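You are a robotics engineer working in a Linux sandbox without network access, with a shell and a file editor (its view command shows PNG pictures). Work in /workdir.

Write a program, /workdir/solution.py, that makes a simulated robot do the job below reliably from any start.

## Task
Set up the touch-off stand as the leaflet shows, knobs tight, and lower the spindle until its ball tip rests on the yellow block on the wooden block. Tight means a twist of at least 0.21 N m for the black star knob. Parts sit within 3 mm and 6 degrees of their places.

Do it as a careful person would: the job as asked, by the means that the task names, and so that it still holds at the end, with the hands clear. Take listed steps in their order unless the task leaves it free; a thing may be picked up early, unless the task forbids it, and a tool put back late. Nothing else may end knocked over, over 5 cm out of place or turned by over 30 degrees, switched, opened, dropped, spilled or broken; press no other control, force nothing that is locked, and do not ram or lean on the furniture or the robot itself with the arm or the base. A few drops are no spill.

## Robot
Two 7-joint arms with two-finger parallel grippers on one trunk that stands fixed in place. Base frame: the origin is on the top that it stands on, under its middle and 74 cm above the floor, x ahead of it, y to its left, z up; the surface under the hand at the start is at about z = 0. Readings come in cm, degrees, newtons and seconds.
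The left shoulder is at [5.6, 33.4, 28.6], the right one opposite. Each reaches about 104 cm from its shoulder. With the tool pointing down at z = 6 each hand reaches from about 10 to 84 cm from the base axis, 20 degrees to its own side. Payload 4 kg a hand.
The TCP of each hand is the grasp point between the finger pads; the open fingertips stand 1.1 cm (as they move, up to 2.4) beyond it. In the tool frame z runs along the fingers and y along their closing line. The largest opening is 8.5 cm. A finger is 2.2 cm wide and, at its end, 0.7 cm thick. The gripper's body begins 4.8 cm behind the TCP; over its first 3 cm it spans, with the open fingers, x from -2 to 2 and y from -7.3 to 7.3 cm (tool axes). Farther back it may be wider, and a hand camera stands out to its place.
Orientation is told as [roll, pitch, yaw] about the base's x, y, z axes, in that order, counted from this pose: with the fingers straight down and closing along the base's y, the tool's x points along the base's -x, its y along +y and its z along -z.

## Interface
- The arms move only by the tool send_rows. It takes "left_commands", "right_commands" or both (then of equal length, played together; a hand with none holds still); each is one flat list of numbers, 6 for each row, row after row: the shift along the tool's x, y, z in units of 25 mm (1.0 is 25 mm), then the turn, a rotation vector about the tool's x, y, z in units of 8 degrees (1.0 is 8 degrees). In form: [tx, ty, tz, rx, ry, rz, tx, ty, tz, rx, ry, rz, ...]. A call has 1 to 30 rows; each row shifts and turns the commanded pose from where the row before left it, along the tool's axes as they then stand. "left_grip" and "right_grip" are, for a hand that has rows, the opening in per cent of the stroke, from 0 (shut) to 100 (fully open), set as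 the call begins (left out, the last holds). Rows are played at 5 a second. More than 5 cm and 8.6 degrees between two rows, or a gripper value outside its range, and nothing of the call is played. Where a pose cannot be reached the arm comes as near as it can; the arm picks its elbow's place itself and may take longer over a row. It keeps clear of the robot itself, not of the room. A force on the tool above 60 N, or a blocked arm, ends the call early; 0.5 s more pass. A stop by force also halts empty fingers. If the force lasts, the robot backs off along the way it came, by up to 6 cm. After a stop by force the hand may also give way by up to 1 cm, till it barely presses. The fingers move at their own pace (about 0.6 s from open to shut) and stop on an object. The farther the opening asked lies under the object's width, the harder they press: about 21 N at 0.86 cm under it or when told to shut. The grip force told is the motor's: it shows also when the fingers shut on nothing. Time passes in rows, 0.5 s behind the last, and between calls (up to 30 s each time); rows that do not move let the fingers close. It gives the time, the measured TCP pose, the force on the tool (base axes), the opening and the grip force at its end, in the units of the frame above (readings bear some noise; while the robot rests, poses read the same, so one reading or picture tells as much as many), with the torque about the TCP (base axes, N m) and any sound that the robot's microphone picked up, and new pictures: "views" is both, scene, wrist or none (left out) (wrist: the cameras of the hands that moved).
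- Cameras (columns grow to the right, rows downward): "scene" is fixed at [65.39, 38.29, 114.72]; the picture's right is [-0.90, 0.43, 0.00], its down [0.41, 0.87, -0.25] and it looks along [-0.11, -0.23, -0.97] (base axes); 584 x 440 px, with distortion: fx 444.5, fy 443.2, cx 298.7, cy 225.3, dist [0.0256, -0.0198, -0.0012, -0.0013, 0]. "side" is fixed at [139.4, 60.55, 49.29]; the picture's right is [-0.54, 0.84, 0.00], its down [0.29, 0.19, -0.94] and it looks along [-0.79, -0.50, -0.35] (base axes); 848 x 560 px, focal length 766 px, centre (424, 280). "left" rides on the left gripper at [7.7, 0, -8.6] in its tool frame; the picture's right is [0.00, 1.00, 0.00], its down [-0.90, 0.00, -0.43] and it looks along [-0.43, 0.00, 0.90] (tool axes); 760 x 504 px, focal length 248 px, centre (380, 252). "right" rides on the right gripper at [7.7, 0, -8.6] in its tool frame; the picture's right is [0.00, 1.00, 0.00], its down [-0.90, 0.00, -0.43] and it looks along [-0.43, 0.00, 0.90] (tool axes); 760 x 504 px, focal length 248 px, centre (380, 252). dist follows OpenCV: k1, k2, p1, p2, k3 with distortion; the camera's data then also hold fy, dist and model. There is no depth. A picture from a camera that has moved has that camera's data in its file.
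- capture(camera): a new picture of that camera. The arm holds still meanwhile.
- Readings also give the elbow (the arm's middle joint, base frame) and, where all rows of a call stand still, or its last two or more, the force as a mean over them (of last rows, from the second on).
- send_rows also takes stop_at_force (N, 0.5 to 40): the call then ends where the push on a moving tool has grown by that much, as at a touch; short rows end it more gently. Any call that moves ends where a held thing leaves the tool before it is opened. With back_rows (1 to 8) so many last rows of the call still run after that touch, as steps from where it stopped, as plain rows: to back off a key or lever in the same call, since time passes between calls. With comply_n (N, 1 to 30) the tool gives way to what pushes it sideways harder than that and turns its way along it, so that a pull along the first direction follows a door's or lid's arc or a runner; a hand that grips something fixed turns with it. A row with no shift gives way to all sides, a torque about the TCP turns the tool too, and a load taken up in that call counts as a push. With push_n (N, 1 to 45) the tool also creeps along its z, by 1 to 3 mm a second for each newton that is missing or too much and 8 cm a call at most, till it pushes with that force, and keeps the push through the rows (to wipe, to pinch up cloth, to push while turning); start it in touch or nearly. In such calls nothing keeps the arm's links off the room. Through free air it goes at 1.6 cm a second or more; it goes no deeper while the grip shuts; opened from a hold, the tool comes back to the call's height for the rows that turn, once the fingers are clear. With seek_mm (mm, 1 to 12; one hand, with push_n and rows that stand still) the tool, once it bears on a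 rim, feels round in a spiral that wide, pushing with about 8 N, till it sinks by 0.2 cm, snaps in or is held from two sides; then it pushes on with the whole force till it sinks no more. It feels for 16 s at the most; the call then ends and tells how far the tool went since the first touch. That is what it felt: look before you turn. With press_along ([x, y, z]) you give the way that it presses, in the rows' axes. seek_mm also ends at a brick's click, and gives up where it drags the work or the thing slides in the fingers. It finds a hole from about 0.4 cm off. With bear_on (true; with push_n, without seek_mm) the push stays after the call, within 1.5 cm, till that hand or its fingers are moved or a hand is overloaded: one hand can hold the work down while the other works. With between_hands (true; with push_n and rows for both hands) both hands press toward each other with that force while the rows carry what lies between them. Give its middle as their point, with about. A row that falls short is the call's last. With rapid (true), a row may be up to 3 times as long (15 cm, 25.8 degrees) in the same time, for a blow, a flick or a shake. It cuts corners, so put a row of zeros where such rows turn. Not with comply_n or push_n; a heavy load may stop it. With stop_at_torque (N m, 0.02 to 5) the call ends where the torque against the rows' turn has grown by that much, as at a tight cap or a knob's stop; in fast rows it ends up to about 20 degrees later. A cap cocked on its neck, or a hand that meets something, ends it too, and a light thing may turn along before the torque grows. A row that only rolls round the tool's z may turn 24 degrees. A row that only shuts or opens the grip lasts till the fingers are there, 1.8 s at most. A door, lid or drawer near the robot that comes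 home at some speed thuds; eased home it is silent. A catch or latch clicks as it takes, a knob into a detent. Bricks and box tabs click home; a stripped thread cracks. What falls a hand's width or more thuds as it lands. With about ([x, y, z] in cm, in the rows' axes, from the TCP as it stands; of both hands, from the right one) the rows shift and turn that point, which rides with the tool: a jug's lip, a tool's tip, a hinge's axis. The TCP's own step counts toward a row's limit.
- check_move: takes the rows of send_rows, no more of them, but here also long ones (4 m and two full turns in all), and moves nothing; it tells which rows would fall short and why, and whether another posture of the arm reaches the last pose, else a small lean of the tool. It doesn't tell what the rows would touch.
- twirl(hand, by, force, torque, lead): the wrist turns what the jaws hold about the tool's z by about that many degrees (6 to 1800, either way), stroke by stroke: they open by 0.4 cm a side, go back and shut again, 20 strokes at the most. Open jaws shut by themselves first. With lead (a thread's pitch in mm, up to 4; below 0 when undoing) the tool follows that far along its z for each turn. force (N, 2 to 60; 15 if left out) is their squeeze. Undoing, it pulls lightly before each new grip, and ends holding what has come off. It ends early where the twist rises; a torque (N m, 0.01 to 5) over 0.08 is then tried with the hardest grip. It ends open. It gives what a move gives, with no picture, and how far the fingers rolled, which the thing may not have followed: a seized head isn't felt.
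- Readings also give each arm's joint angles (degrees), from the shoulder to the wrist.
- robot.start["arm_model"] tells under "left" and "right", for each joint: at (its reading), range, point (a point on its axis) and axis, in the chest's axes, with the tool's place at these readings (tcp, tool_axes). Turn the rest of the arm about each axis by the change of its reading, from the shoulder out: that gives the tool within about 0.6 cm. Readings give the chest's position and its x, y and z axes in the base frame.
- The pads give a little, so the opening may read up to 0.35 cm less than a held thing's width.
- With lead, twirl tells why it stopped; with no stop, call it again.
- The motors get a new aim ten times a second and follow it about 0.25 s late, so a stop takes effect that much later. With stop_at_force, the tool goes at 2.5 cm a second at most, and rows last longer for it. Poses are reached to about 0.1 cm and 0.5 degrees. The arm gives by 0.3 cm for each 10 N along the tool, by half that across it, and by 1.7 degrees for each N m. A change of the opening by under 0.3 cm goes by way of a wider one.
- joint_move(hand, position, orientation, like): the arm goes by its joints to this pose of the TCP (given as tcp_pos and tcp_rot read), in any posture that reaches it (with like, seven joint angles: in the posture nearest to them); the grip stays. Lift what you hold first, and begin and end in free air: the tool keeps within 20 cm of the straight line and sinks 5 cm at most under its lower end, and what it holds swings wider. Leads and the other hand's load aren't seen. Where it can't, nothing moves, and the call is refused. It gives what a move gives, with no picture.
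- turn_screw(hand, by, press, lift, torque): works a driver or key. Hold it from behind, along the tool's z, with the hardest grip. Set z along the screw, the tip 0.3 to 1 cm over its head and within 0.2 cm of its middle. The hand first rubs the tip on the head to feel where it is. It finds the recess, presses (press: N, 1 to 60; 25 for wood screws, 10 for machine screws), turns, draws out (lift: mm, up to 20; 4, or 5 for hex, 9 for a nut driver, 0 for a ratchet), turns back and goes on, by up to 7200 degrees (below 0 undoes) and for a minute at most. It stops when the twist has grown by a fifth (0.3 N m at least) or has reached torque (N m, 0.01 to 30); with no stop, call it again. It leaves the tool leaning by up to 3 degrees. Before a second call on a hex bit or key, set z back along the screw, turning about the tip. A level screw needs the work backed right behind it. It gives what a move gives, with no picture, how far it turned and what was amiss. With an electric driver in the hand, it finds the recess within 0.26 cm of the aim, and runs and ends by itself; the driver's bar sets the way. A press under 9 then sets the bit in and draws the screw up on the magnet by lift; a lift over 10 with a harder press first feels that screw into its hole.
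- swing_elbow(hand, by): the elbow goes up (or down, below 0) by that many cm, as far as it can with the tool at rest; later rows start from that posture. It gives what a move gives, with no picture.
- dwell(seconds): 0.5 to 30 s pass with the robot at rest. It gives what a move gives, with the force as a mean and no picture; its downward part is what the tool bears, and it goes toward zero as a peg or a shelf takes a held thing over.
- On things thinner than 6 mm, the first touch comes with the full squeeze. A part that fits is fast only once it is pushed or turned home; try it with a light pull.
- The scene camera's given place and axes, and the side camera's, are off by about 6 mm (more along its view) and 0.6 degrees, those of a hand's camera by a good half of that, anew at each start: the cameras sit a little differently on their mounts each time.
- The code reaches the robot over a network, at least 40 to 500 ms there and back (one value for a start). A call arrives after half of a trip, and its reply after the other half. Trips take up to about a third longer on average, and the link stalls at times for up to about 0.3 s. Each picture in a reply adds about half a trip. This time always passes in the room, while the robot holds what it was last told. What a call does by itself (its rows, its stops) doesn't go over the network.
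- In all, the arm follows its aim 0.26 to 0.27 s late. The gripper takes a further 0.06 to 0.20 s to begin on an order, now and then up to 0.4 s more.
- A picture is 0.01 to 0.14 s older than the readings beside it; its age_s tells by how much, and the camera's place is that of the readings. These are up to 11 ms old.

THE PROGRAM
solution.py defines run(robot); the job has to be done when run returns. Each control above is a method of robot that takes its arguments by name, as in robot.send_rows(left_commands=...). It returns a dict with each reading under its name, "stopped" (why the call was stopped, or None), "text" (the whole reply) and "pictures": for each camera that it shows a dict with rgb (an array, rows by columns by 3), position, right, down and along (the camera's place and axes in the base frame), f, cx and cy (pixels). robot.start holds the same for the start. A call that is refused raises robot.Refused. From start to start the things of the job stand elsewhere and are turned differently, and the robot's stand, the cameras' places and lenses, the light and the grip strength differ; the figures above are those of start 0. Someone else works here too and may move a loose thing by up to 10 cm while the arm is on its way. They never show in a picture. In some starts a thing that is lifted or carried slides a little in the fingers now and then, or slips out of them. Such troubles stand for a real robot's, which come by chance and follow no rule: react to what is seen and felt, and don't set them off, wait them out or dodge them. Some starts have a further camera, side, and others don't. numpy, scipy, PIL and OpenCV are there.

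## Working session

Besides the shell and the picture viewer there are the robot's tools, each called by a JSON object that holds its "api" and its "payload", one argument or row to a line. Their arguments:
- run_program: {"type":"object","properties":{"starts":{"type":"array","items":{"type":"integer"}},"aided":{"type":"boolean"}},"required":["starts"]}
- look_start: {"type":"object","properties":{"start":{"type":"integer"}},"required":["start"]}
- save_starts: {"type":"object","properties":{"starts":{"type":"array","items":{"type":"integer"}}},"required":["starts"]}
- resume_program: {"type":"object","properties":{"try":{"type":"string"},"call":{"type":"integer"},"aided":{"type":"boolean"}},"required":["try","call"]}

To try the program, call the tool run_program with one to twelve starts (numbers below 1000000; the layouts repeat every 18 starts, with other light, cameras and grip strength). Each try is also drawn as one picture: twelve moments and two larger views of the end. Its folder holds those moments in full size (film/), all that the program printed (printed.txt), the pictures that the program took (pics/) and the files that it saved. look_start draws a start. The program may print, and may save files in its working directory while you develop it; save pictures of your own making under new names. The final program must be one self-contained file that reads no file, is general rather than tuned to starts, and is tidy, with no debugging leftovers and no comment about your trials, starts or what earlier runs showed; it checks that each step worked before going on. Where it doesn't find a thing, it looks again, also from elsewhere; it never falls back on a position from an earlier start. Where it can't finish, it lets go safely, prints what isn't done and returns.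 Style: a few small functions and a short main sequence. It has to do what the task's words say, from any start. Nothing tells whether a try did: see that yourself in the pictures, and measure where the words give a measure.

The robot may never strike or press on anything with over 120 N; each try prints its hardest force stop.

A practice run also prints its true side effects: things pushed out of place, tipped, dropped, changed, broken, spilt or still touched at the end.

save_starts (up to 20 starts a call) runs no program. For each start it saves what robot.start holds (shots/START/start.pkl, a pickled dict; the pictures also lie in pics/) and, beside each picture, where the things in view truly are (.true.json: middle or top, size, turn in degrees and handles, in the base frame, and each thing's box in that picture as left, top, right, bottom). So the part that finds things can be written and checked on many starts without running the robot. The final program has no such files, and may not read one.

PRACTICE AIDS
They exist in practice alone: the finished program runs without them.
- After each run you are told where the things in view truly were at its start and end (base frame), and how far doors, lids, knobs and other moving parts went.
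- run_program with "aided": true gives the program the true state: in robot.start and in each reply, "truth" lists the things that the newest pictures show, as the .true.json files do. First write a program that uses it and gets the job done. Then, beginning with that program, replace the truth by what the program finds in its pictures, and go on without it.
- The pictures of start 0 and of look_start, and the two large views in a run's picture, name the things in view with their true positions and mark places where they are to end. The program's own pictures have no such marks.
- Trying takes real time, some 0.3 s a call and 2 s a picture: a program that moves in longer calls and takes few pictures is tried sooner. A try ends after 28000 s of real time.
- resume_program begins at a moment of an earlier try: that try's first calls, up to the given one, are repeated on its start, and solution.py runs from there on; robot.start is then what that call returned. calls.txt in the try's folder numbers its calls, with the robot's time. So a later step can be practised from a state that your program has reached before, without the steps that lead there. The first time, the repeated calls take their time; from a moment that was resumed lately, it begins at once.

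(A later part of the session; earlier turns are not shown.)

```bash
cd /workdir; cat src/d_arm* src/e_room*
```

```text
# ---------------------------------------------------------------- the arms

UPPER_ARM, FOREARM, HAND = 42.08, 31.44, 30.95
LIMITS = np.array([168, 120, 168, 142, 168, 113, 168])
SWIVELS = np.array([0, -20, 20, -45, 45])
DOWN = turn("y", 180)  # the tool with its fingers straight down
STROKE = 8.5
LINK_BALLS = np.array([(0, 0, -back, 6, 1.5) for back in np.linspace(0, 28, 5)])
ARM_SHAPES = [Shape(slab("any", -28.6, 0, 5.5)), Shape(slab("any", -UPPER_ARM - 6, 6, 7)),
              Shape(slab("any", -FOREARM, 6, 7)), Shape(slab("any", -HAND, -16, 6.5), slab("any", -16, 2.5, 9))]


def fingertip(width):
    """How far the fingertips stand beyond the TCP at this opening."""
    return np.sqrt(5.75 ** 2 - (3.7 - (STROKE - width) / 2) ** 2) - 3.3


def hand_balls(width, opening):
    """Balls (x, y, z, radius, margin) that fill the hand, with its fingers anywhere from the opening to the width."""
    y, z = opening / 2, fingertip(width)
    half = [(x, y + 0.35, z - back, 0.35, 0.1) for x in (-0.8, 0, 0.8) for back in (0.3, 1.1)]
    half += [(x, y + 0.65, z - back, 0.65, 0.1) for x in (-0.5, 0.5) for back in (2, 3.1)]
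    half += [(x, *at, 1.2, 0.3) for x in (-0.7, 0.7) for at in np.linspace((y + 1.7, z - 4.9), (5.5, -9.2), 4)]
    half += [(0, 2, -6.8, 2, 0.3), (0, 2, -9, 2.1, 0.3), (5.5, 2.3, -14.5, 2.4, 0.6)]
    middle = [(0, 0, -6.8, 2, 0.3), (-3.7, 0, -9, 1.9, 0.4), (-3.7, 0, -11, 1.9, 0.4), (8.2, 0, -9.6, 1.8, 0.5),
              (5.5, 0, -11.5, 1.6, 0.5), (0, 0, -12.5, 4.1, 0.5), (0, 0, -16, 4.1, 0.5), (0, 0, -20, 4.8, 1),
              (0, 0, -25, 5.5, 1), (0, 0, -HAND, 6, 1)]
    return np.vstack([half, np.multiply(half, [1, -1, 1, 1, 1]), middle])


def carried(poses, balls):
    """The balls as they lie at each of the poses."""
    centres = apply(poses, balls[:, :3])
    return np.concatenate([centres, np.broadcast_to(balls[:, 3:], centres.shape[:-1] + (2,))], -1)


def swing(pose):
    """The angles about z, y and z of a rotation; of the two answers, both, the second with a negative middle angle."""
    sign = np.reshape(BOTH[::-1], (2,) + (1,) * (pose.ndim - 2))
    return np.degrees(np.stack([np.arctan2(sign * pose[..., 1, 2], sign * pose[..., 0, 2]),
                                sign * np.arccos(np.clip(pose[..., 2, 2], -1, 1)),
                                np.arctan2(sign * pose[..., 2, 1], -sign * pose[..., 2, 0])], -1))


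@dataclass
class Grip:
    pose: np.ndarray  # of the tool, in the part's frame
    width: float
    opening: float  # of the fingers as they come and go

    def balls(self, ease=0.0):
        """The hand's balls, with their margins eased by so much."""
        return hand_balls(self.width, self.opening) - [0, 0, 0, 0, ease]


class Arm:
    """One arm: its model, its latest readings and the calls that move it."""

    def __init__(self, robot, side):
        self.robot, self.side, self.reply = robot, side, robot.start
        self.shoulder = np.array([6, 33 if side == "left" else -33, 28.57])
        self.signs = np.array([-1, 1, 1, 1, 1, 1, 1] if side == "left" else [1, 1, -1, 1, -1, 1, -1])
        self.mount = inv(self.pose) @ camera_pose(robot.start["pictures"][side])  # how the hand's camera sits
        self.calibrated = False
        self.shunned = []  # postures that it found no way to
        self.part = self.grip = None  # what it holds, and how

    def read(self, name):
        return np.array(self.reply[f"{self.side}_{name}"], float)

    @property
    def pose(self):
        roll, pitch, yaw = self.read("tcp_rot")
        return shift(*self.read("tcp_pos")) @ turn("z", yaw) @ turn("y", pitch) @ turn("x", roll) @ DOWN

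    @property
    def joints(self):
        return self.read("joint angles") * self.signs

    @property
    def opening(self):
        return float(np.clip(self.read("grip_width"), 0, STROKE))

    def chain(self, joints):
        """The poses of elbow, wrist and tool for postures."""
        a, b, c, d, e, f, g = np.moveaxis(joints, -1, 0)
        elbow = shift(*self.shoulder) @ turn("z", a) @ turn("y", b) @ turn("z", c) @ shift(z=UPPER_ARM)
        wrist = elbow @ turn("y", d) @ shift(z=FOREARM)
        return elbow, wrist, wrist @ turn("z", e) @ turn("y", f) @ turn("z", g + 180) @ shift(z=HAND)

    def links(self, joints):
        """The balls of upper arm and forearm for postures."""
        return np.concatenate([carried(end, LINK_BALLS) for end in self.chain(joints)[:2]], -2)

    def solids(self, joints):
        return list(zip(ARM_SHAPES, (shift(*self.shoulder), *self.chain(joints))))

    def parked(self):
        """A posture high up and close to the arm's base."""
        return np.array([-12 * np.sign(self.shoulder[1]), -10, 0, 55, 0, 108, np.clip(self.joints[6], -150, 150)])

    def postures(self, poses):
        """For each tool pose and each swivel of the elbow the joint angles, or NaN where out of reach."""
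        wrist = (poses[..., :3, 3] - HAND * poses[..., :3, 2] - self.shoulder)[..., None, :]
        span = norm(wrist, axis=-1)
        bend = tilt((span ** 2 - UPPER_ARM ** 2 - FOREARM ** 2) / (2 * UPPER_ARM * FOREARM))
        lift = tilt((span ** 2 + UPPER_ARM ** 2 - FOREARM ** 2) / (2 * UPPER_ARM * span))
        upper = (turn("z", np.degrees(np.arctan2(wrist[..., 1], wrist[..., 0]))) @ turn("y", tilt(wrist[..., 2] / span))
                 @ turn("z", SWIVELS) @ turn("y", -lift))
        first = swing(upper)
        last = swing(np.swapaxes(upper @ turn("y", bend), -1, -2) @ (poses @ turn("z", 180))[..., None, :, :])
        first, last = np.where(abs(first[0, ..., 2:]) < 90, *first), np.where(abs(last[0, ..., :1]) < 90, *last)
        joints = np.concatenate([first, np.broadcast_to(bend[..., None], first.shape[:-1] + (1,)), last], -1)
        return np.where((abs(joints) < LIMITS).all(-1, keepdims=True) & (bend[..., None] > 14), joints, np.nan)

    def balls(self):
        """The balls of the whole arm as it stands."""
        column = [(*self.shoulder[:2], z, 6, 0) for z in np.arange(3, 42, 5)]
        hand = carried(self.pose, hand_balls(self.opening, self.opening))
        return np.vstack([column, self.links(self.joints), hand])

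    def hold(self, part, grip, pose):
        """Note that a part is held, at this pose as far as the pads leave it free to lie so."""
        slide = step_of(inv(pose @ grip.pose) @ self.pose) * [1, 0, 1, 0, 1, 0]
        self.part, self.grip = part, replace(grip, pose=grip.pose @ motion(slide))
        part.pose = self.pose @ inv(self.grip.pose)

    def call(self, control, **arguments):
        """Use a control. Returns whether it was stopped."""
        try:
            self.reply = getattr(self.robot, control)(**arguments)
        except self.robot.Refused as refusal:
            raise Refusal(f"the {self.side} arm could not move: {refusal}") from refusal
        if self.part and ("left the tool" in (self.reply["stopped"] or "") or self.opening < 1):
            part, self.part = self.part, None
            part.lose()
            raise Trouble(f"the {part.name} left the fingers")
        if self.part:
            self.part.pose = self.pose @ inv(self.grip.pose)
        return bool(self.reply["stopped"])

    def rows(self, rows, **options):
        flat = np.ravel(np.divide(rows, [2.5, 2.5, 2.5, 8, 8, 8])).tolist()
        return self.call("send_rows", **{f"{self.side}_commands": flat}, **options)

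    def fingers(self, opening):
        self.rows(np.zeros((1, 6)), **{f"{self.side}_grip": min(100.0, float(opening) / STROKE * 100)})

    def slide(self, goal, pace=2.0, **options):
        """Go straight to a pose, by so many cm a row. Returns whether the hand was stopped on its way."""
        step = step_of(inv(self.pose) @ goal)
        count = int(np.clip(max(norm(step[:3]) / pace, norm(step[3:]) / 4) + 1, 2, 30))
        poses = motion(np.linspace(0, 1, count + 1)[:, None] * step)
        if self.rows(step_of(inv(poses[:-1]) @ poses[1:]), **options):
            return True
        if norm(self.pose[:3, 3] - goal[:3, 3]) > 1:
            raise Trouble(f"the {self.side} arm fell short")
        return False

    def swing_to(self, joints):
        tool = self.chain(joints)[2]
        with warnings.catch_warnings(action="ignore"):
            angles = Rotation.from_matrix((tool @ DOWN)[:3, :3]).as_euler("xyz", degrees=True)
        if self.call("joint_move", hand=self.side, position=tool[:3, 3].tolist(), orientation=angles.tolist(),
                     like=(joints * self.signs).tolist()):
            raise Trouble(f"the {self.side} arm met something on its way")


# ---------------------------------------------------------------- the room: what is where

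FLAT = np.array([0.3, 0.3, 0, 0, 0, 3])  # slack of a thing that lies on a level
ASKEW = np.array([0.5, 0.5, 0.5, 8, 8, 8])  # and of one that may lean on something
FAINT, LIKELY, SURE = 0.38, 0.5, 0.66  # merits of a sighting
MERIT = itemgetter(0)


class Room:
    """The robot and all that is known about the things around it."""

    def __init__(self, robot):
        self.robot, self.arms = robot, [Arm(robot, "left"), Arm(robot, "right")]
        self.cameras = [camera for camera in ("left", "right", "scene", "side") if camera in robot.start["pictures"]]
        self.stand = Thing("stand", STAND, "plate", resting(STAND, UPRIGHT))
        self.leaflet = Thing("leaflet", LEAFLET, "white", (shift(z=13.47) @ turn("x", 60))[None])
        self.parts = parts_in_order()
        self.table = np.array([[-12, -75, 0.0], [112, 75, 0]])  # two corners
        self.wall = []

    def solids(self, *without):
        things = [thing for thing in (self.stand, self.leaflet, *self.parts) if thing.pose is not None]
        holder = [(HOLDER, self.stand.pose @ shift(21.55, -3.55))] if self.stand in things else []
        return [(thing.shape, thing.pose) for thing in things if thing not in without] + holder + POLE

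    def loose(self, *without):
        return [part for part in self.parts if part.pose is not None and not part.seated and part not in without]

    def other(self, arm):
        return self.arms[arm is self.arms[0]]

    def obstacles(self, arm, *without):
        """What an arm has to keep clear of while the other one is parked."""
        other = self.other(arm)
        return self.solids(arm.part, *without) + arm.solids(arm.joints)[:1] + other.solids(other.parked())

    def clearance(self, balls, solids, limit=3.0):
        """The gap of each ball, less its margin, to the table, the wall and the solids."""
        centres, size = balls[..., :3].astype(np.float32), balls[..., 3] + balls[..., 4]
        gap = np.minimum(centres[..., 2] - size, limit)
        for shape, pose in solids + self.wall:
            local = apply(inv(pose).astype(np.float32), centres)
            near = shape.boxes(local, (size + gap)[..., None].clip(0))
            gap[near] = np.minimum(gap[near], shape.distance(local[near]) - size[near])
        return gap

    def view(self, camera, picture=None):
        picture = picture or self.robot.capture(camera=camera)["pictures"][camera]
        pose = next((arm.pose @ arm.mount for arm in self.arms if arm.side == camera), camera_pose(picture))
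        return View(picture, pose, np.vstack([arm.balls() for arm in self.arms])[:, :4])

    def mask(self, view, thing, level):
        """The pixels over the table that show neither the robot nor another known thing that rises above the level."""
        beyond = np.ones_like(view.clear)
        view.cover(beyond, grid(*np.linspace(*self.table, 30).T[:2], [0]))
        mask = view.clear * (1 - beyond)
        for shape, pose in self.solids(thing):
            for hull in shape.hulls:
                points = apply(pose, hull)
                if points[:, 2].max() > level + 0.002:
                    view.cover(mask, points)
        return mask

    def levels(self, thing):
        """Opposite corners of each level that the thing could lie on."""
        levels = [self.table]
        for base in [self.stand] + [part for part in self.parts if part.seated and part.shape in (WOOD, BRIDGE)]:
            if thing.holds:
                top = apply(base.pose, base.shape.hulls[1 if base.shape is WOOD else 0])
                levels.append(np.array([[*top[:, :2].min(0), top[:, 2].max()], top.max(0)]))
        return levels


def refine(pattern, pose, slack, axes=np.eye(4)):
    """Fit a pose to the edges in the pattern's view. Returns its merit, by edges and colours, and the pose."""
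    pose, _, share = fit(pattern.shape, pose, [pattern.view], slack, axes)
    return (share + pattern.scores(pose[None, None], 900)[0, 0]) / 2, pose


def sightings(room, thing, view):
    """Merit and pose of the likeliest sightings of a thing in a view."""
    for low, high in room.levels(thing):
        pattern = Pattern(thing.shape, view, room.mask(view, thing, low[2]))
        raised = [0, 0, thing.middle(thing.rests[0])[2] * (thing is not room.stand)]
        spots = pattern.spots(thing.colour, low + raised, high, 1 if low[2] else 3)
        found = [(score - thing.doubt(pose), pose) for score, pose in pattern.search(thing.rests, spots, low[2])]
        for score, pose in sorted(found, key=MERIT)[-2:]:
            if score > 0.3:
                merit, pose = refine(pattern, pose, FLAT)
                yield merit - thing.doubt(pose), pose


def find(room, things, views, least=LIKELY):
    """Search the views for those things whose places are not known. Of two at one spot, the better sighting wins."""
    def claim(least):
        for merit, thing, pose in sorted(found, key=MERIT, reverse=True):
            if merit > least and thing.pose is None and not any(other.covers(thing.middle(pose)) for other in things):
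                thing.pose = pose

    found = []
    for view, thing in itertools.product(views, sorted(things, key=lambda thing: thing.shape is KNOB)):
        if thing.pose is None:
            found += [(merit, thing, pose) for merit, pose in sightings(room, thing, view)]
            claim(SURE + 0.04)
    claim(least)


def recognise(room, part, view, thorough):
    """Merit and pose of a part about where it should be in a close view, and how much of that place shows."""
    points = apply(part.pose, part.shape.points)
    level = max(low[2] for low, _ in room.levels(part) if low[2] < max(0, points[:, 2].min()) + 0.6)
    pattern = Pattern(part.shape, view, room.mask(view, part, level))
    shown = pattern.mask[view.pixels(points)].mean()
    found = [refine(pattern, part.pose, FLAT) if shown > 0.3 else (0, part.pose)]
    if shown > 0.3 and (thorough or found[0][0] < SURE):
        starts = sorted(pattern.search(part.rests, [part.middle()[:2]], level), key=MERIT)[-3:]
        found += [refine(pattern, pose, FLAT) for _, pose in starts]
    merit, pose = max(found, key=lambda each: each[0] - part.doubt(each[1]))
    if thorough and shown > 0.3 and merit < SURE + 0.1:
        better, askew = refine(pattern, pattern.settle(pose, ASKEW)[1], ASKEW)
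        if better > merit + 0.08 and apply(askew, part.shape.points)[:, 2].min() > level - 0.25:
            merit, pose = better, askew
    return merit, pose, shown


def study(room, part, view):
    """Bring up to date what is known of a part and its neighbours. Returns whether it was about where it should be."""
    place, merit = part.middle(), 0
    for each in [other for other in room.loose(part) if norm(other.middle() - place) < 22] + [part]:
        merit, pose, shown = recognise(room, each, view, each is part)
        if merit > LIKELY:
            each.pose = pose
        elif shown > 0.85 or each is part:
            each.lose()
    match_leaflet(room, [view], room.leaflet.pose, SURE)
    find(room, room.parts, [view])
    if part.pose is None:
        part.missed.append(place)
    return merit > LIKELY


def find_leaflet(room, views):
    """The leaflet stands somewhere behind the stand; all views vote on where."""
    places = np.vstack([[0, 28], grid(range(-22, 23, 2), range(16, 43, 2))])
    poses = room.stand.pose @ shift(*places.T) @ turn("z", range(-40, 41, 5))[:, None] @ room.leaflet.rests
    votes = sum(Pattern(LEAFLET, view, room.mask(view, room.leaflet, 0)).scores(poses, 500) for view in views)
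    match_leaflet(room, views, poses.reshape(-1, 4, 4)[votes.argmax()], FAINT)


def match_leaflet(room, views, guess, least):
    """Take the leaflet's pose from the view that shows it best, if that one reaches the least merit."""
    patterns = [Pattern(LEAFLET, view, room.mask(view, room.leaflet, 0)) for view in views]
    found = [refine(pattern, pattern.settle(guess, FLAT * 2)[1], FLAT) for pattern in patterns]
    room.leaflet.pose = max([(least, room.leaflet.pose), *found], key=MERIT)[1]


def measure_table(room, views):
    """Find the table's edges by its colour. The wall stands along the edge behind the stand."""
    def corners(views):
        spots = grid(range(-14, 125), range(-80, 80), [0])
        green = np.any([(view.likeness["table"] * view.clear)[view.pixels(spots)] > 0.7 for view in views], 0)
        green = cv2.morphologyEx(green.reshape(139, 160).astype(np.uint8), cv2.MORPH_OPEN, np.ones((5, 5)))
        return np.quantile(np.vstack([spots[green.ravel() > 0], [0, 0, 0]]), [0.003, 0.997], axis=0)

    room.table, behind = corners(views), np.round(room.stand.pose[:3, 1])
    edge = max((corners(views[:2]) @ behind).max(), (room.table @ behind).max() - 3)
    facing = turn("z", np.degrees(np.arctan2(behind[1], behind[0])))
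    room.wall = [(Shape(slab("any", 0, 200, 10, 200, 1)), facing @ shift(edge + 10.5))]
```

```bash
cd /workdir; cat src/f_plan* src/g_move*
```

```text
# ---------------------------------------------------------------- planning

HOVER = 8  # how far over its work the hand stops to look
PADS = ((0, 1.2, 0), (0, 0.85, 0.15), (0, 0.5, 0.5), (-0.6, 0.5, 1.5), (0.6, 0.5, 1.5))  # contact across, up a pad; cost


@dataclass
class Targets:
    """Poses that a part may be set down in, each with a cost."""
    part: Thing
    poses: np.ndarray
    costs: np.ndarray
    lean: float = 70
    rise: float = HOVER


def slant(up, lean):
    """The cost of a tool's attitude, from the upward parts of its axes."""
    angle = tilt(-up[..., 2])
    return np.where(angle <= lean, (angle / 35) ** 2 + (up[..., 1] / 0.25) ** 2, np.inf)


def crowding(gaps):
    """The cost of the gaps that balls leave on their way (steps, cases, balls)."""
    gaps = gaps.min(0)
    return np.where(gaps.min(1) > 0, 0.05 * np.exp(-gaps.clip(0) / 0.7).sum(1), np.inf)


def assess(room, arm, poses, balls, solids, rise):
    """For tool poses that are approached from straight above: their costs, and the postures at the height of rise."""
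    column = shift(z=np.linspace(0, rise, int(rise / 2) + 1))[:, None] @ poses
    joints = arm.postures(column[[0, -1]])
    costs = np.where(np.isnan(joints).any((0, 3)), np.inf, abs(SWIVELS) / 40)
    live = np.isfinite(costs).any(1)
    costs[live] += crowding(room.clearance(carried(column[:, live], balls), solids))[:, None]
    live = np.isfinite(costs)
    low, high = joints[:, live]
    slack = np.c_[LIMITS - abs(low), low[:, 3] - 14, abs(low[:, 5])]
    gaps, behind = room.clearance(arm.links(joints[:, live]), solids), (12 - arm.chain(high)[1][:, 0, 3]).clip(0)
    costs[live] += (10 * crowding(gaps) + np.exp(-slack / 8).sum(1) + abs(high - arm.joints).max(1) / 200 + behind / 3
                    + (high[:, 4] / 80) ** 2 + 9 * sum(abs(high - bad)[:, :6].max(1) < 20 for bad in arm.shunned))
    return costs.min(1), joints[1, np.arange(len(poses)), costs.argmin(1)]


def cheapest(room, arm, targets, grips, costs, balls):
    """Try pairs of a target and a grip, the likeliest first. Returns cost, target's and grip's index and posture."""
    guess = targets.costs[:, None] + costs + slant(np.einsum("ti,gij->tgj", targets.poses[:, 2], grips)[..., :3], targets.lean)
    order, stride = np.argsort(guess, None)[:np.isfinite(guess).sum()], 1.0
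    solids = room.obstacles(arm, targets.part)
    while len(order):
        t, g = np.unravel_index(order[:int(400 * stride):int(stride)], guess.shape)
        extra, joints = assess(room, arm, targets.poses[t] @ grips[g], balls, solids, targets.rise)
        best = (guess[t, g] + extra).argmin()
        if np.isfinite(extra[best]):
            return guess[t[best], g[best]] + extra[best], t[best], g[best], joints[best]
        order, stride = order[int(400 * stride):], stride * 1.4
    return np.inf, None, None, None


def seat(room, arm, part, spare=0):
    poses = room.stand.pose @ shift(z=part.fall) @ part.seat @ part.alike()
    return Targets(part, poses, np.zeros(len(poses)), part.lean + spare, max(HOVER, POST_TOP + 6.5 - part.seat[2, 3]))


def free_places(room, arm, part):
    """Ways to lay a part on a clear spot, in easy reach of an arm that can seat it, as handily turned as may be."""
    goal = (room.stand.pose @ part.seat)[:2, 3]
    base = min((arm, room.other(arm)), key=lambda arm: not 28 < norm(arm.shoulder[:2] - goal) < 70).shoulder[:2]
    spots = grid(*[np.arange(low + 9, high - 9, 3) for low, high in room.table.T[:2]], [2])
    solids = room.solids(part) + [each.solids(each.joints)[0] for each in room.arms]
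    space = np.min([shape.distance(apply(inv(pose), spots)) for shape, pose in solids], 0) - part.shape.radius
    costs = (((norm(spots[:, :2] - base, axis=1) - 53) / 14) ** 2 + (10 - space).clip(0) / 3 + 99 * (space < 3)
             + norm(spots - part.middle(), axis=1) / 40 + 9 * sum(norm(spots - spot, axis=1) < 6 for spot in part.missed))
    chosen = []
    for index in np.argsort(costs)[:150]:
        if space[index] > 3 and len(chosen) < 6 and all(norm(spots[index] - spots[k]) > 9 for k in chosen):
            chosen.append(index)
    at, yaw, rest, alike = grid(chosen, range(0, 360, 30), range(len(part.rests)), range(part.symmetry)).astype(int).T
    poses = shift(*spots[at, :2].T) @ turn("z", yaw) @ part.rests[rest] @ part.alike()[alike]
    return Targets(part, poses, costs[at] + 12 * rest)


def choose_grip(room, part, aim, spare):
    """The best way to take a part so that it can go to one of the targets of aim: arm, grip and posture, or None."""
    best = np.inf, None
    for (frame, width, base), arm in itertools.product(part.holds, room.arms):
        if base >= best[0]:
            break
        flip, angle, pad = grid((0, 180), np.arange(0, 360, 7.5), range(len(PADS))).T
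        across, depth, costs = np.array(PADS)[pad.astype(int)].T
        grips = frame @ turn("z", flip) @ turn("y", angle) @ shift(across, 0, depth - fingertip(width))
        grip = Grip(None, width, min(STROKE, width + spare))
        poses = part.pose @ part.alike()[:, None] @ grips
        picks, joints = slant(poses[..., 2, :3], 70), np.zeros(poses.shape[:2] + (7,))
        targets = aim(room, arm, part)
        usable = tilt(-targets.poses[:, 2] @ grips[:, :, 2].T).min(0, initial=180) <= targets.lean
        picks[(picks > 8) | ~usable] = np.inf
        live = np.isfinite(picks)
        extra, joints[live] = assess(room, arm, poses[live], grip.balls(), room.obstacles(arm), HOVER)
        picks[live] += extra
        costs = costs + picks.min(0) + base + 9 * (not arm.calibrated)
        cost, _, g, _ = cheapest(room, arm, targets, grips, costs, grip.balls())
        if cost < best[0]:
            best = cost, (arm, replace(grip, pose=grips[g]), joints[picks[:, g].argmin(), g])
    return best[1]


def passable(arm, gap_of, start, end):
    """Whether the arm can swing straight from one posture to another."""
    joints = np.linspace(start, end, int(abs(end - start).max() / 1.5) + 3)
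    path, gaps = arm.chain(joints)[2][:, :3, 3], gap_of(joints)
    run = np.r_[0, np.cumsum(norm(np.diff(path[:, :2], axis=0), axis=1))] / 4
    along = unit(path[-1] - path[0])
    aside = path - path[0] - ((path - path[0]) @ along).clip(0, norm(path[-1] - path[0]))[:, None] * along
    return ((gaps > np.minimum(np.minimum(gaps[0] + run, gaps[-1] + run[-1] - run), 2) - 0.3).all()
            and norm(aside, axis=1).max() < 18 and path[:, 2].min() > min(path[0, 2], path[-1, 2]) - 4)


def route(room, arm, goal, barred):
    """Postures that lead the arm and its load to the goal, well clear of all things and by no barred swing."""
    balls, other = hand_balls(arm.opening, arm.opening), room.other(arm)
    if arm.part:
        balls = np.vstack([balls, carried(inv(arm.grip.pose), arm.part.shape.balls())])
    solids = room.solids(arm.part) + arm.solids(arm.joints)[:1] + other.solids(other.joints)

    def gap_of(joints):
        every = np.concatenate([carried(arm.chain(joints)[2], balls), arm.links(joints) - [0, 0, 0, 0, 1]], 1)
        return np.minimum(room.clearance(every, solids).min(1), every[:, :len(balls), 2].min(1) - 5)

    ends = np.array([arm.joints, goal])
    raised = arm.postures(shift(z=np.array([5, 10, 16, 24]))[:, None] @ arm.chain(ends)[2]).reshape(-1, 7)
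    between = ends[0] + RANDOM.random((300, 1)) * (ends[1] - ends[0]) - RANDOM.random((300, 1)) * [0, 35, 0, 0, 0, 0, 0]
    nodes = np.vstack([raised, *ends + RANDOM.normal(0, 9, (30, 2, 7)),
                       between + RANDOM.normal(0, 22, (300, 7)) * RANDOM.random((300, 1))])
    nodes = nodes[(abs(nodes) < LIMITS).all(1) & (nodes[:, 3] > 14)]
    nodes = np.vstack([ends, nodes[gap_of(nodes) > 2][:150]])
    change = abs(nodes[:, None] - nodes)
    times, cleared = change.max(2) + change.sum(2) / 10 + 30, set()
    for start, end in barred:
        times[np.ix_(abs(nodes - start).max(1) < 5, abs(nodes - end).max(1) < 5)] = np.inf
    for _ in range(500):
        came_from, way = dijkstra(times, indices=0, return_predecessors=True)[1], [1]
        while way[0] > 0:
            way.insert(0, came_from[way[0]])
        if way[0] < 0:
            break
        for hop in set(itertools.pairwise(way)) - cleared:
            if not passable(arm, gap_of, *nodes[list(hop)]):
                times[hop] = np.inf
                break
            cleared.add(hop)
        else:
            return nodes[way[1:]]
    return []


# ---------------------------------------------------------------- moving about and looking


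def swing_arm(room, arm, goal):
    """Take an arm to a posture, by another way if the robot refuses one."""
    barred = []
    while len(barred) < 3 and len(way := route(room, arm, goal, barred)):
        try:
            for posture in way:
                arm.swing_to(posture)
            return
        except Refusal:
            barred.append((arm.joints, posture))
    arm.shunned.append(goal)
    raise Trouble(f"the {arm.side} arm finds no way")


def park(room, arm):
    if norm((arm.pose - arm.chain(arm.parked())[2])[:3, 3]) > 5:
        swing_arm(room, arm, arm.parked())


def travel(room, arm, goal):
    park(room, room.other(arm))
    swing_arm(room, arm, goal)


@contextmanager
def dip(arm, opening):
    """However the work under the hand ends, the hand comes straight back up, open unless it holds a part."""
    height = arm.pose[2, 3]
    try:
        yield
    finally:
        if not arm.part:
            arm.fingers(opening)
        arm.slide(shift(z=height - arm.pose[2, 3]) @ arm.pose, stop_at_force=15)


def descend(arm, goal, stages, force):
    """Go down to a pose by stages (height over it, cm a row). Returns whether the hand met something."""
    return any(arm.slide(shift(z=height) @ goal, pace, stop_at_force=force) for height, pace in stages)


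def look(room, arms, point, height, yaws=range(0, 360, 30)):
    """A view of a point from about that far above it, by whichever of the arms gets there best."""
    x, y, yaw = grid((0, -7, 7), (0, -7, 7), yaws).T
    targets = Targets(None, shift(*point) @ shift(x, y) @ turn("z", yaw), np.hypot(x, y) / 7 + RANDOM.random(len(x)), rise=0)
    tools = turn("y", np.arange(120, 241, 15)) @ shift(z=-height)
    plans = [(*cheapest(room, arm, targets, tools, 0, hand_balls(STROKE, STROKE)), arm) for arm in arms]
    cost, _, _, joints, arm = min(plans, key=itemgetter(0))
    if cost == np.inf:
        raise Trouble("a place is out of sight")
    travel(room, arm, joints)
    arm.fingers(STROKE)
    return room.view(arm.side)


def fit_mount(stand, views):
    """The stand's pose and a change of the camera's mount that suit the views; the first and last face each other."""
    first, last = (Pattern(STAND, view, view.clear).settle(stand, FLAT * 2)[1] for view in (views[0], views[-1]))
    stand = first @ motion(step_of(inv(first) @ last) / 2)
    given, change = views[0].pose, inv(views[0].pose) @ stand @ inv(first) @ views[0].pose
    for reach in (0.8, 0.4):
        for view in views:
            view.pose = view.pose @ change
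        stand, change, share = fit(STAND, stand, views, FLAT * 2, mount_slack=[0.3] * 3 + [0.5] * 3, reach=reach)
    if share < 0.65:
        raise Trouble("the pictures do not show the stand clearly")
    return stand, inv(given) @ views[0].pose @ change


def calibrate(room, arm):
    """Measure the stand and the mount of a hand's camera together, from three looks. Returns these views."""
    x, y, _ = room.stand.pose[:3, 3] - arm.shoulder
    yaws = np.degrees(np.arctan2(y, x)) + 180 - np.copysign(90, arm.joints[6]) * np.array([1, 0, -1])
    points = apply(room.stand.pose, grid((-6, 0, 6), [0], [0]))
    views = [look(room, [arm], point, 22, (yaw - 10, yaw, yaw + 10)) for point, yaw in zip(points, yaws)]
    room.stand.pose, change = fit_mount(room.stand.pose, views)
    arm.mount, arm.calibrated = arm.mount @ change, True
    return views


def find_stand(room, pictures):
    """Find stand, leaflet and table in new pictures, or in the given ones. Returns the views."""
    views = [room.view(camera, pictures.get(camera)) for camera in room.cameras]
    find(room, [room.stand], views)
    if room.stand.pose is not None:
        patterns = [Pattern(STAND, view, view.clear) for view in views]
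        room.stand.pose = max(room.stand.pose @ room.stand.alike(),
                              key=lambda pose: sum(pattern.settle(pose, FLAT * 2)[0] for pattern in patterns))
        find_leaflet(room, views)
    if room.leaflet.pose is None:
        for arm in room.arms:
            arm.slide(shift(z=7) @ arm.pose, stop_at_force=8)
        raise Trouble("the stand and its leaflet are not in sight")
    measure_table(room, views)
    return views


def search(room, part):
    """Look for a part from more and more places, first around where it was lost."""
    spots = grid(*[np.linspace(low + 12, high - 12, int((high - low) / 28) + 1) for low, high in room.table.T[:2]], [0])
    first = room.stand.middle() if part.last is None else part.last
    views = [room.view(camera) for camera in room.cameras]
    find(room, room.parts, views)
    for spot in [first, *sorted(spots, key=lambda spot: norm(spot - first))]:
        if part.pose is None:
            with suppress(Trouble):
                views.append(look(room, room.arms, spot * [1, 1, 0], 24))
                find(room, room.parts, views[-1:])
    if part.pose is None:
        for other in room.loose():
            other.lose()
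        find(room, room.parts, views, FAINT)
        part.searches += 1
        raise Trouble(f"the {part.name} is hard to find")
```

```bash
cd /workdir; cat src/h_work*; cat tmp/tail.py; cat tmp/dev.py
```

```text
# ---------------------------------------------------------------- handling the parts

PITCH_MM, TWIST = 1.25, 0.3  # of the studs' thread; what the knobs are tightened to, in N m


def pick(room, arm, part, grip, posture):
    """Go over a part, look at it closely, and lift it."""
    roomy = room.clearance(carried(arm.chain(posture)[2], hand_balls(STROKE, STROKE)), room.obstacles(arm)).min() > 0.5
    travel(room, arm, posture)
    arm.fingers(STROKE if roomy else grip.opening)
    if not study(room, part, room.view(arm.side)):
        raise Trouble(f"the {part.name} is not where it seemed to be")
    goal = part.nearest(part.pose, arm.pose @ inv(grip.pose)) @ grip.pose
    off = step_of(inv(arm.pose) @ shift(z=HOVER) @ goal)
    cost, _ = assess(room, arm, goal[None], grip.balls(0.1), room.obstacles(arm), HOVER)
    if norm(off[:3]) > 2.5 or norm(off[3:]) > 15 or cost[0] == np.inf:
        raise Trouble(f"the {part.name} needs another grip")
    with dip(arm, grip.opening):
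        arm.fingers(grip.opening)
        if descend(arm, goal, [(HOVER, 1), (1.5, 0.5), (0.6, 0.25), (0, 0.15)], 8):
            raise Trouble(f"the hand met something over the {part.name}")
        arm.fingers(0)
        if abs(arm.opening - grip.width) > 0.45:
            raise Trouble(f"the fingers missed the {part.name}")
        arm.hold(part, grip, goal @ inv(grip.pose))


def gauge(room, arm):
    """Measure how the held part has slid between the pads: most likely downward and about their closing line."""
    part, view = arm.part, room.view(arm.side)
    pattern = Pattern(part.shape, view, view.clear)
    axes = arm.pose @ turn("y", np.degrees(np.arctan2(arm.pose[2, 0], arm.pose[2, 2])))
    found = [(0.35, part.pose)]
    for aside, doubt in ((0, 0), (0.3, 0.05)):
        slack = np.array([aside, 0.05, 0.3, 0.3, 4, 0.3])
        for start in (part.pose, pattern.settle(part.pose, 2 * slack, axes)[1]):
            merit, pose = refine(pattern, start, slack, axes)
            found.append((merit - doubt - 0.03 * (start is not part.pose), pose))
    arm.hold(part, arm.grip, max(found, key=MERIT)[1])


def carry(room, arm, targets, ease=0.15):
    """Carry the held part over the best of the targets. Returns that one, or None if none is in reach."""
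    for _ in range(3):
        _, index, _, posture = cheapest(room, arm, targets, arm.grip.pose[None], 0, arm.grip.balls(ease))
        if index is None:
            return None
        travel(room, arm, posture)
        gauge(room, arm)
        tool = targets.poses[index] @ arm.grip.pose
        cost, _ = assess(room, arm, tool[None], arm.grip.balls(ease), room.obstacles(arm), targets.rise)
        if cost[0] + slant(tool[2, :3], targets.lean + 5) < np.inf:
            return targets.poses[index]


def lower(arm, goal, entry):
    """Lower the held part toward a pose. Returns how far over it the part came to bear, -inf if it never did."""
    stages = [(entry + 2, 0.8), (entry + 0.9, 0.3), (entry + 0.4, 0.15), (-0.9, 0.25)]
    return arm.part.pose[2, 3] - goal[2, 3] if descend(arm, goal @ arm.grip.pose, stages, 6) else -np.inf


def lay_down(room, arm):
    """Lay the held part on a clear spot of the table or, with none in reach, put it down where the hand is."""
    part = arm.part
    for ease in (0.15, 0.7):
        if (goal := carry(room, arm, free_places(room, arm, part), ease)) is not None:
            break
    else:
        goal = shift(z=-apply(part.pose, part.shape.points)[:, 2].min()) @ part.pose
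    with dip(arm, arm.grip.opening):
        if lower(arm, goal, 0.5) > 1:
            part.missed.append(part.middle(goal))
            raise Trouble(f"something lies under the {part.name}")
        arm.part = None


def tighten(arm):
    """Screw down the knob between the fingers; one that binds early is undone again."""
    turns = 0
    while turns < 8:
        stopped = arm.call("twirl", hand=arm.side, by=1080, lead=PITCH_MM, torque=TWIST, force=20)
        turns += arm.reply["fingers rolled"] / 360
        if stopped and turns > 4 and "torque asked for" in arm.reply["stopped"]:
            return
        if stopped:
            arm.call("twirl", hand=arm.side, by=-min(1800, 360 * turns + 90), lead=-PITCH_MM, force=20)
            break
    raise Trouble("the knob did not screw down")


def insert(room, arm, goal):
    """Lower the held part into its seat, feel that it is home, and let go."""
    part = arm.part
    goal = shift(*RANDOM.normal(0, 0.1 * (part.jams > 1), 2)) @ goal
    if part.shape is KNOB:
        goal = shift(*(part.middle(goal) - part.middle())) @ part.pose
    with dip(arm, arm.grip.opening):
        height = lower(arm, goal, part.entry)
        if 0.25 < height < part.entry + 0.3 and part.shape in (WOOD, YELLOW, BRIDGE):
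            arm.rows(np.zeros((3, 6)), push_n=8, seek_mm=4, press_along=(-arm.pose[2, :3]).tolist())
            height = part.pose[2, 3] - goal[2, 3]
        if not -0.9 < height < 0.25:
            part.jams += 1
            raise Trouble(f"the {part.name} did not come home")
        arm.part = None
        if part.shape is KNOB:
            tighten(arm)


def shows_seated(room, part, view):
    """Whether a view shows the part in its seat."""
    goal = room.stand.pose @ part.seat
    pattern = Pattern(part.shape, view, room.mask(view, part, apply(goal, part.shape.points)[:, 2].max()))
    merit, pose = refine(pattern, goal, ASKEW / 3)
    return merit > LIKELY and norm(part.middle(pose) - part.middle(goal)) < 0.3 and tilt(pose[2, 2]) < 4


def confirm(room, arm, part):
    """See that the part just let go is in its seat, with more looks if need be. A knob has shown it by coming tight."""
    part.pose = room.stand.pose @ part.seat
    part.seated = (part.shape is KNOB or shows_seated(room, part, room.view(arm.side))
                   or any(shows_seated(room, part, look(room, [arm], part.middle(), 14)) for _ in range(2)))
    if not part.seated:
        study(room, part, room.view(arm.side))
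        raise Trouble(f"the {part.name} is not in its seat")


def drag(room, bridge):
    """Draw the bridge nearer to an arm, with the shut fingertips in its hole."""
    arm = min(room.arms, key=lambda arm: norm(arm.shoulder - bridge.middle()))
    if not study(room, bridge, look(room, [arm], bridge.middle(), 14)):
        raise Trouble("the bridge is not where it seemed to be")
    balls, solids = hand_balls(0, 0), room.obstacles(arm, bridge)
    lean, across = grid(range(-50, 51, 5), (-0.5, 0, 0.5)).T
    tools = shift(across, 0, 0.4 + 1.15 * abs(np.sin(np.radians(lean)))) @ turn("y", lean) @ DOWN @ shift(z=-fingertip(0))
    targets = Targets(None, shift(*bridge.middle()[:2]) @ turn("z", range(0, 360, 15)), np.zeros(24))
    cost, t, g, posture = cheapest(room, arm, targets, tools, 0, balls)
    if cost == np.inf:
        raise Trouble("the bridge is out of reach")
    start, upright = targets.poses[t] @ tools[[g, len(tools) // 2]]
    pulls = grid(range(-24, 25, 2), range(-24, 25, 2), [0])
    ways = shift(*np.moveaxis(np.linspace(0, pulls, 12), -1, 0))
    gaps = room.clearance(carried(ways @ shift(z=1.5) @ bridge.pose, bridge.shape.balls()), solids).min((0, 2))
    costs = (norm((bridge.middle() + pulls - arm.shoulder)[:, :2], axis=1) - 64).clip(0) + norm(pulls, axis=1) / 4
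    costs += np.where(gaps > 0, 0, np.inf) + assess(room, arm, ways[-1] @ upright, balls, solids, HOVER)[0]
    travel(room, arm, posture)
    with dip(arm, 0):
        arm.fingers(0)
        if descend(arm, start, [(HOVER, 1), (2, 0.5), (0, 0.25)], 6):
            raise Trouble("the fingers missed the bridge's hole")
        arm.slide(ways[-1, costs.argmin()] @ upright, 0.6, stop_at_force=15)
        arm.slide(shift(*-unit(pulls[costs.argmin()])) @ arm.pose, 0.3)
        bridge.pose = shift(*(arm.pose - upright)[:2, 3]) @ bridge.pose


def fetch(room, part, aims):
    """Pick a part up for the first of the aims that some grip allows. Returns whether there is such a grip."""
    for aim, spare in itertools.product(aims, (1.8, 0.9)):
        if plan := choose_grip(room, part, aim, spare):
            arm, grip, posture = plan
            pick(room, arm, part, grip, posture)
            return True
    return False


def make_reachable(room, part):
    """For a part that no grip suits: look closer, then draw it nearer or take a neighbour away."""
    if part.shape is BRIDGE and min(norm((arm.shoulder - part.middle())[:2]) for arm in room.arms) > 68:
        drag(room, part)
    elif study(room, part, look(room, room.arms, part.middle(), 14)) and not fetch(room, part, (seat, free_places)):
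        points = apply(part.pose, part.shape.points)
        gaps = {other: other.shape.distance(apply(inv(other.pose), points)).min() for other in room.loose(part)}
        if not any(fetch(room, other, [free_places]) for other in sorted(gaps, key=gaps.get) if gaps[other] < 6):
            raise Trouble(f"no grip suits the {part.name} as it lies")


def advance(room, part):
    """Take the next step toward seating a part."""
    arm = next((arm for arm in room.arms if arm.part), None)
    on_plate = [other for other in room.loose(part)
                if (abs(apply(inv(room.stand.pose) @ other.pose, other.shape.points))[:, :2] < [13, 5.5]).all(1).any()]
    if arm:
        goal = carry(room, arm, seat(room, arm, part, 5)) if arm.part is part and part.jams < 4 else None
        if goal is None:
            arm.part.jams = 0
            lay_down(room, arm)
        else:
            insert(room, arm, goal)
            confirm(room, arm, part)
    elif part.pose is None:
        search(room, part)
    elif not (any(fetch(room, other, [free_places]) for other in on_plate) or fetch(room, part, (seat, free_places))):
        make_reachable(room, part)


# ---------------------------------------------------------------- the job


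def attempt(step, *arguments, tries=3):
    """Repeat a step until it works. Returns its result, or None."""
    for _ in range(tries):
        try:
            return step(*arguments)
        except Trouble as trouble:
            print(trouble)


def take_stock(room):
    """Find the stand, measure it with both hands' cameras and find the parts. Returns whether that worked."""
    views = attempt(find_stand, room, room.robot.start["pictures"], tries=1) or attempt(find_stand, room, {})
    if views:
        arms = sorted(room.arms, key=lambda arm: -norm(arm.shoulder - room.stand.middle()))
        close = [view for arm in arms for view in attempt(calibrate, room, arm, tries=2) or []]
        match_leaflet(room, close, room.leaflet.pose, LIKELY)
        find(room, room.parts, close + views)
    return any(arm.calibrated for arm in room.arms)


def install(room, part):
    for _ in range(24):
        attempt(advance, room, part, tries=1)
        if part.seated or part.searches > 1:
            break
    return part.seated


def withdraw(room):
    """Lay down whatever is still held and take both hands clear."""
    for arm in room.arms:
        if arm.part:
            attempt(lay_down, room, arm)
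    for arm in room.arms:
        attempt(park, room, arm)


def run(robot):
    room = Room(robot)
    if take_stock(room):
        all(install(room, part) for part in room.parts)
    withdraw(room)
    undone = [part.name for part in room.parts if not part.seated]
    print("Not in place: " + ", ".join(undone) if undone else "The stand is set up and the spindle rests on the block.")


# ================= development tail
import pickle as _pickle, time as _time, traceback as _tb
np.set_printoptions(precision=2, suppress=True, linewidth=200)
_LOG = []
class _Rec:
    def __init__(s, robot):
        s.r, s.start, s.Refused, s.clock, s.t0, s.truth = robot, robot.start, robot.Refused, 0, _time.time(), robot.start.get("truth")
        _LOG.append(("start", {}, s.strip(robot.start)))
    def strip(s, r):
        return {**r, "pictures": {c: {k: v for k, v in p.items() if k != "rgb"} for c, p in r.get("pictures", {}).items()}}
    def __getattr__(s, name):
        def f(**k):
            if len(_LOG) > 520 or s.clock > 1700: raise RuntimeError('development cap')
            try: r = getattr(s.r, name)(**k)
            except s.Refused as e:
                _LOG.append((name, k, str(e))); print("      REFUSED", len(_LOG) - 1, name, e); raise
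            _LOG.append((name, k, s.strip(r))); s.clock = r.get("clock", s.clock); s.truth = r.get("truth") or s.truth
            h = k.get("hand") or ("left" if "left_commands" in k else "right")
            odd = [l for l in r.get("text", "").split("\n") if "sound" in l or "heard" in l]
            if name == "twirl": print("      twirl", len(_LOG) - 1, r.get("fingers rolled"), r.get("strokes"), r["stopped"], r[h + "_tcp_pos"], r[h + "_joint angles"], odd)
            elif r.get("stopped") or odd: print("      stop", len(_LOG) - 1, name, r.get("stopped", "")and r["stopped"][:70], r.get(h + "_tcp_pos"), r.get(h + "_contact_force"), r.get(h + "_moment"), odd)
            if name == "joint_move" and not r["stopped"]:
                d = abs(np.array(r[h + "_joint angles"]) - k["like"]).max()
                if d > 8: print("      posture differs", len(_LOG) - 1, np.round(k["like"]), r[h + "_joint angles"])
            return r
        return f
_R = [None]
def _say(*a): print(f"  [{len(_LOG) - 1} t{_R[0].clock:.0f}/{_time.time() - _R[0].t0:.0f}]", *a, flush=True)
def _true(part):
    key = {"wooden block": "wood", "yellow block": "yellow"}.get(part.name, part.name.split()[-1])
    ts = [t for t in _R[0].truth or [] if key in t["name"]]
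    if not ts or part.pose is None: return ""
    t = min(ts, key=lambda t: norm(part.middle() - t["centre"]))
    return f"err {part.middle() - t['centre']} true tilt {t['tilt']}"
def _wrap(name, after):
    f = globals()[name]
    def g(*a, **k):
        pre = a[1].grip.pose if name == "gauge" else None
        r = f(*a, **k); after(r, *a, **({"pre": pre} if name == "gauge" else {})); return r
    globals()[name] = g
_M = []
_wrap("refine", lambda r, *a: _M.append(r))
def _top(n): return " ".join(f"{m:.2f}" for m, _ in _M[-n:])
_wrap("calibrate", lambda r, room, arm: _say("calibrated", arm.side, step_of(room.stand.pose).round(3).tolist(), step_of(arm.mount)))
_wrap("take_stock", lambda r, room: _say("stock", room.table.tolist(), [(p.name, None if p.pose is None else p.middle().round(1).tolist()) for p in room.parts + [room.leaflet]]))
_wrap("recognise", lambda r, room, part, view, thorough: thorough and _say("recognise", part.name, f"merit {r[0]:.2f} shown {r[2]:.2f} moved", part.middle(r[1]) - part.middle(), f"tilt {tilt(r[1][2, 2]):.0f}"))
_wrap("study", lambda r, room, part, view: _say("study", part.name, r, _true(part), "leaflet", room.leaflet.pose[:2, 3], room.leaflet.pose[1, 0].round(3)))
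_wrap("pick", lambda r, room, arm, part, grip, q: _say("picked", part.name, arm.side, f"tilt {tilt(-arm.pose[2, 2]):.0f} width {arm.opening} off", step_of(inv(grip.pose) @ arm.grip.pose)))
_wrap("gauge", lambda r, room, arm, pre: _say("gauge", _top(4), "slid", apply(inv(arm.grip.pose), arm.part.shape.middle[None])[0] - apply(inv(pre), arm.part.shape.middle[None])[0], f"ry {step_of(inv(arm.grip.pose) @ pre)[4]:.1f}", _true(arm.part)))
_wrap("lower", lambda r, arm, goal, entry: _say("lowered", f"{r:.2f} off", step_of(inv(goal) @ arm.part.pose), f"tool tilt {tilt(-arm.pose[2, 2]):.0f}"))
_wrap("shows_seated", lambda r, room, part, view: _say("seated?", part.name, r, _top(1), step_of(inv(room.stand.pose @ part.seat) @ _M[-1][1]), _true(part)))
for _n in ("lay_down", "drag", "search", "make_reachable"): _wrap(_n, lambda r, *a, _n=_n: _say(_n, "done"))
_run = run
def run(robot):
    _R[0] = _Rec(robot); _say("begin", _time.strftime("%H:%M:%S"), list(robot.start["pictures"]))
    try: _run(_R[0])
    except Exception: _tb.print_exc(); print(_tb.format_exc())
    finally: _say("end", _time.strftime("%H:%M:%S")); _pickle.dump(_LOG, open("log.pkl", "wb"))
import pickle,json,glob,sys,time
for f in sorted(glob.glob('/workdir/src/[a-z]_*.py')): exec(compile(open(f).read(),f,'exec'))
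np.set_printoptions(precision=2,suppress=True,linewidth=170)
SHAPES={'wood':WOOD,'yellow':YELLOW,'bridge':BRIDGE,'bushing':BUSHING,'knob':KNOB,'spindle':SPINDLE,'leaflet':LEAFLET}
def key(t):
    for k in SHAPES:
        if k in t['name']: return k
def true_pose(t):
    k=key(t); sh=SHAPES[k]
    if k=='leaflet': return shift(*t['centre'][:2])@turn('z',t['yaw'])@shift(y=-2.18,z=13.47)@turn('x',60)
    if k=='spindle': return shift(*t['centre'])@turn('z',t['yaw']-90)@turn('y',t['tilt'])@shift(z=-6.4)
    return shift(*t['centre'])@turn('z',t['yaw'])@turn('x',t['tilt'])@shift(z=-t['size'][2]/2)
def truth(i):
    d={}
    for f in glob.glob(f'/workdir/shots/{i}/pics/*.true.json'):
        for t in json.load(open(f))['things']: d[(t['name'],tuple(t['centre']))]=t
    return [d[k] for k in sorted(d)]
def start(i): return pickle.load(open(f'/workdir/shots/{i}/start.pkl','rb'))
STARTS=list(range(36))+[44,62]
def draw(im,v,sh,T,col=(0,255,0),k=1):
    E=sh.edges((inv(T)@v.pose)[:3,3])
    for p in v.project(apply(T,E[:,:3])): cv2.circle(im,tuple(((p+.5)*k).astype(int)),0 if k<3 else 1,col,-1)

STANDS={0:(50,9.6,180),17:(40,9.5,180),3:(60,-9.53,0),5:(50,-9.55,0),9:(25.4,5,-90),11:(25.4,-14.6,-90),13:(25.4,10,-90),14:(25.5,-4.8,-90)}
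for a,bs in {0:(1,2,7,10,12),3:(4,6,8,16),9:(15,)}.items():
    for b in bs: STANDS[b]=STANDS[a]
def stand_pose(i):
    x,y,a=STANDS[i%18]; return shift(x,y)@turn('z',a)
class Still:
    def __init__(s,i): s.start=start(i)

def table_of(i):
    x,y,a=STANDS[i%18]
    return np.array([[-7,y-70,0],[78,y+70,0.]]) if a==-90 else np.array([[-12,-42.5,0],[120,42.5,0.]])
def true_room(robot,i):
    room=Room(robot); room.stand.pose=stand_pose(i); room.table=table_of(i); T=truth(i); k=0
    for p in room.parts+[room.leaflet]:
        tt=[t for t in T if SHAPES[key(t)] is p.shape]; t=tt[k if p.shape is KNOB else 0]; k+=p.shape is KNOB
        p.pose=true_pose(t)
        if p.shape is SPINDLE and i%18 in (0,1,14): p.pose=p.pose@shift(z=6.4)@turn('x',180)@shift(z=-6.4)
    behind=np.round(room.stand.pose[:3,1])
    room.wall=[(Shape(slab("any",0,200,10,200,1)),turn('z',np.degrees(np.arctan2(behind[1],behind[0])))@shift((room.table@behind).max()+10.5))]
    return room

class Log:
    def __init__(s,name):
        s.dir=glob.glob(f'/workdir/runs/{name}*')[0]; s.L=pickle.load(open(s.dir+'/log.pkl','rb')); s.i=int(s.dir.split('start')[-1])
        s.n=np.cumsum([not isinstance(r,str) for _,_,r in s.L])-1
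    def reply(s,k):
        r=dict(s.L[k][2]); r['pictures']={c:{**p,'rgb':cv2.imread(s.file(k,c))[...,::-1]} for c,p in r['pictures'].items()}; return r
    def file(s,k,c):
        if not hasattr(s,'files'):
            ks=[j for j,l in enumerate(s.L) if j and not isinstance(l[2],str) and l[2]['pictures']]
            fs=sorted((f for f in glob.glob(s.dir+'/pics/*.png') if '/000_' not in f),key=lambda f:int(f.split('/')[-1].split('_')[0])); s.files=dict(zip(ks,fs))
        return s.files[k] if k else f'{s.dir}/pics/000_{c}.png'
    def readings(s,k):
        while isinstance(s.L[k][2],str) or 'left_tcp_pos' not in s.L[k][2]: k-=1
        return s.L[k][2]
    def room(s):
        s.start=s.reply(0); return true_room(s,s.i)
    def view(s,room,k):
        for a in room.arms: a.reply=s.readings(k)
        (c,p),=s.reply(k)['pictures'].items(); return room.view(c,p)
    def caps(s): return [(k,l[1]['camera']) for k,l in enumerate(s.L) if l[0]=='capture']
def montage(ims,n,f='/workdir/tmp/a.png'):
    ims=list(ims)
    while len(ims)%n: ims.append(ims[0]*0)
    cv2.imwrite(f,np.vstack([np.hstack(ims[i:i+n]) for i in range(0,len(ims),n)])[...,::-1])
def overlay(v,items,box=None,k=1,mask=None):
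    im=v.rgb.clip(0,255); im=(im*(.6+.4*(v.clear if mask is None else mask)[...,None])).astype(np.uint8); im=cv2.resize(im,None,fx=k,fy=k,interpolation=cv2.INTER_CUBIC)
    for (sh,T),col in zip(items,[(0,255,0),(255,0,0),(0,255,255)]*5): draw(im,v,sh,T,col,k)
    return im if box is None else im[box[1]*k:box[3]*k,box[0]*k:box[2]*k]
def calibrated(name,skip=0):
    g=Log(name); room=g.room(); caps=g.caps()[skip:]
    for grp in (caps[:3],caps[3:6]):
        arm=room.arms[grp[0][1]=='right']; room.stand.pose,ch=fit_mount(stand_pose(g.i),[g.view(room,k) for k,_ in grp]); arm.mount=arm.mount@ch; arm.calibrated=True
        print(name,arm.side,step_of(room.stand.pose)[[0,1,5]],step_of(ch))
    return g,room
def held_truth(g,k,arm,part):
    tt=[t for t in g.L[k][2]['truth'] if key(t) and SHAPES[key(t)] is part.shape]
    return min(tt,key=lambda t:norm(t['centre']-arm.pose[:3,3]))
```

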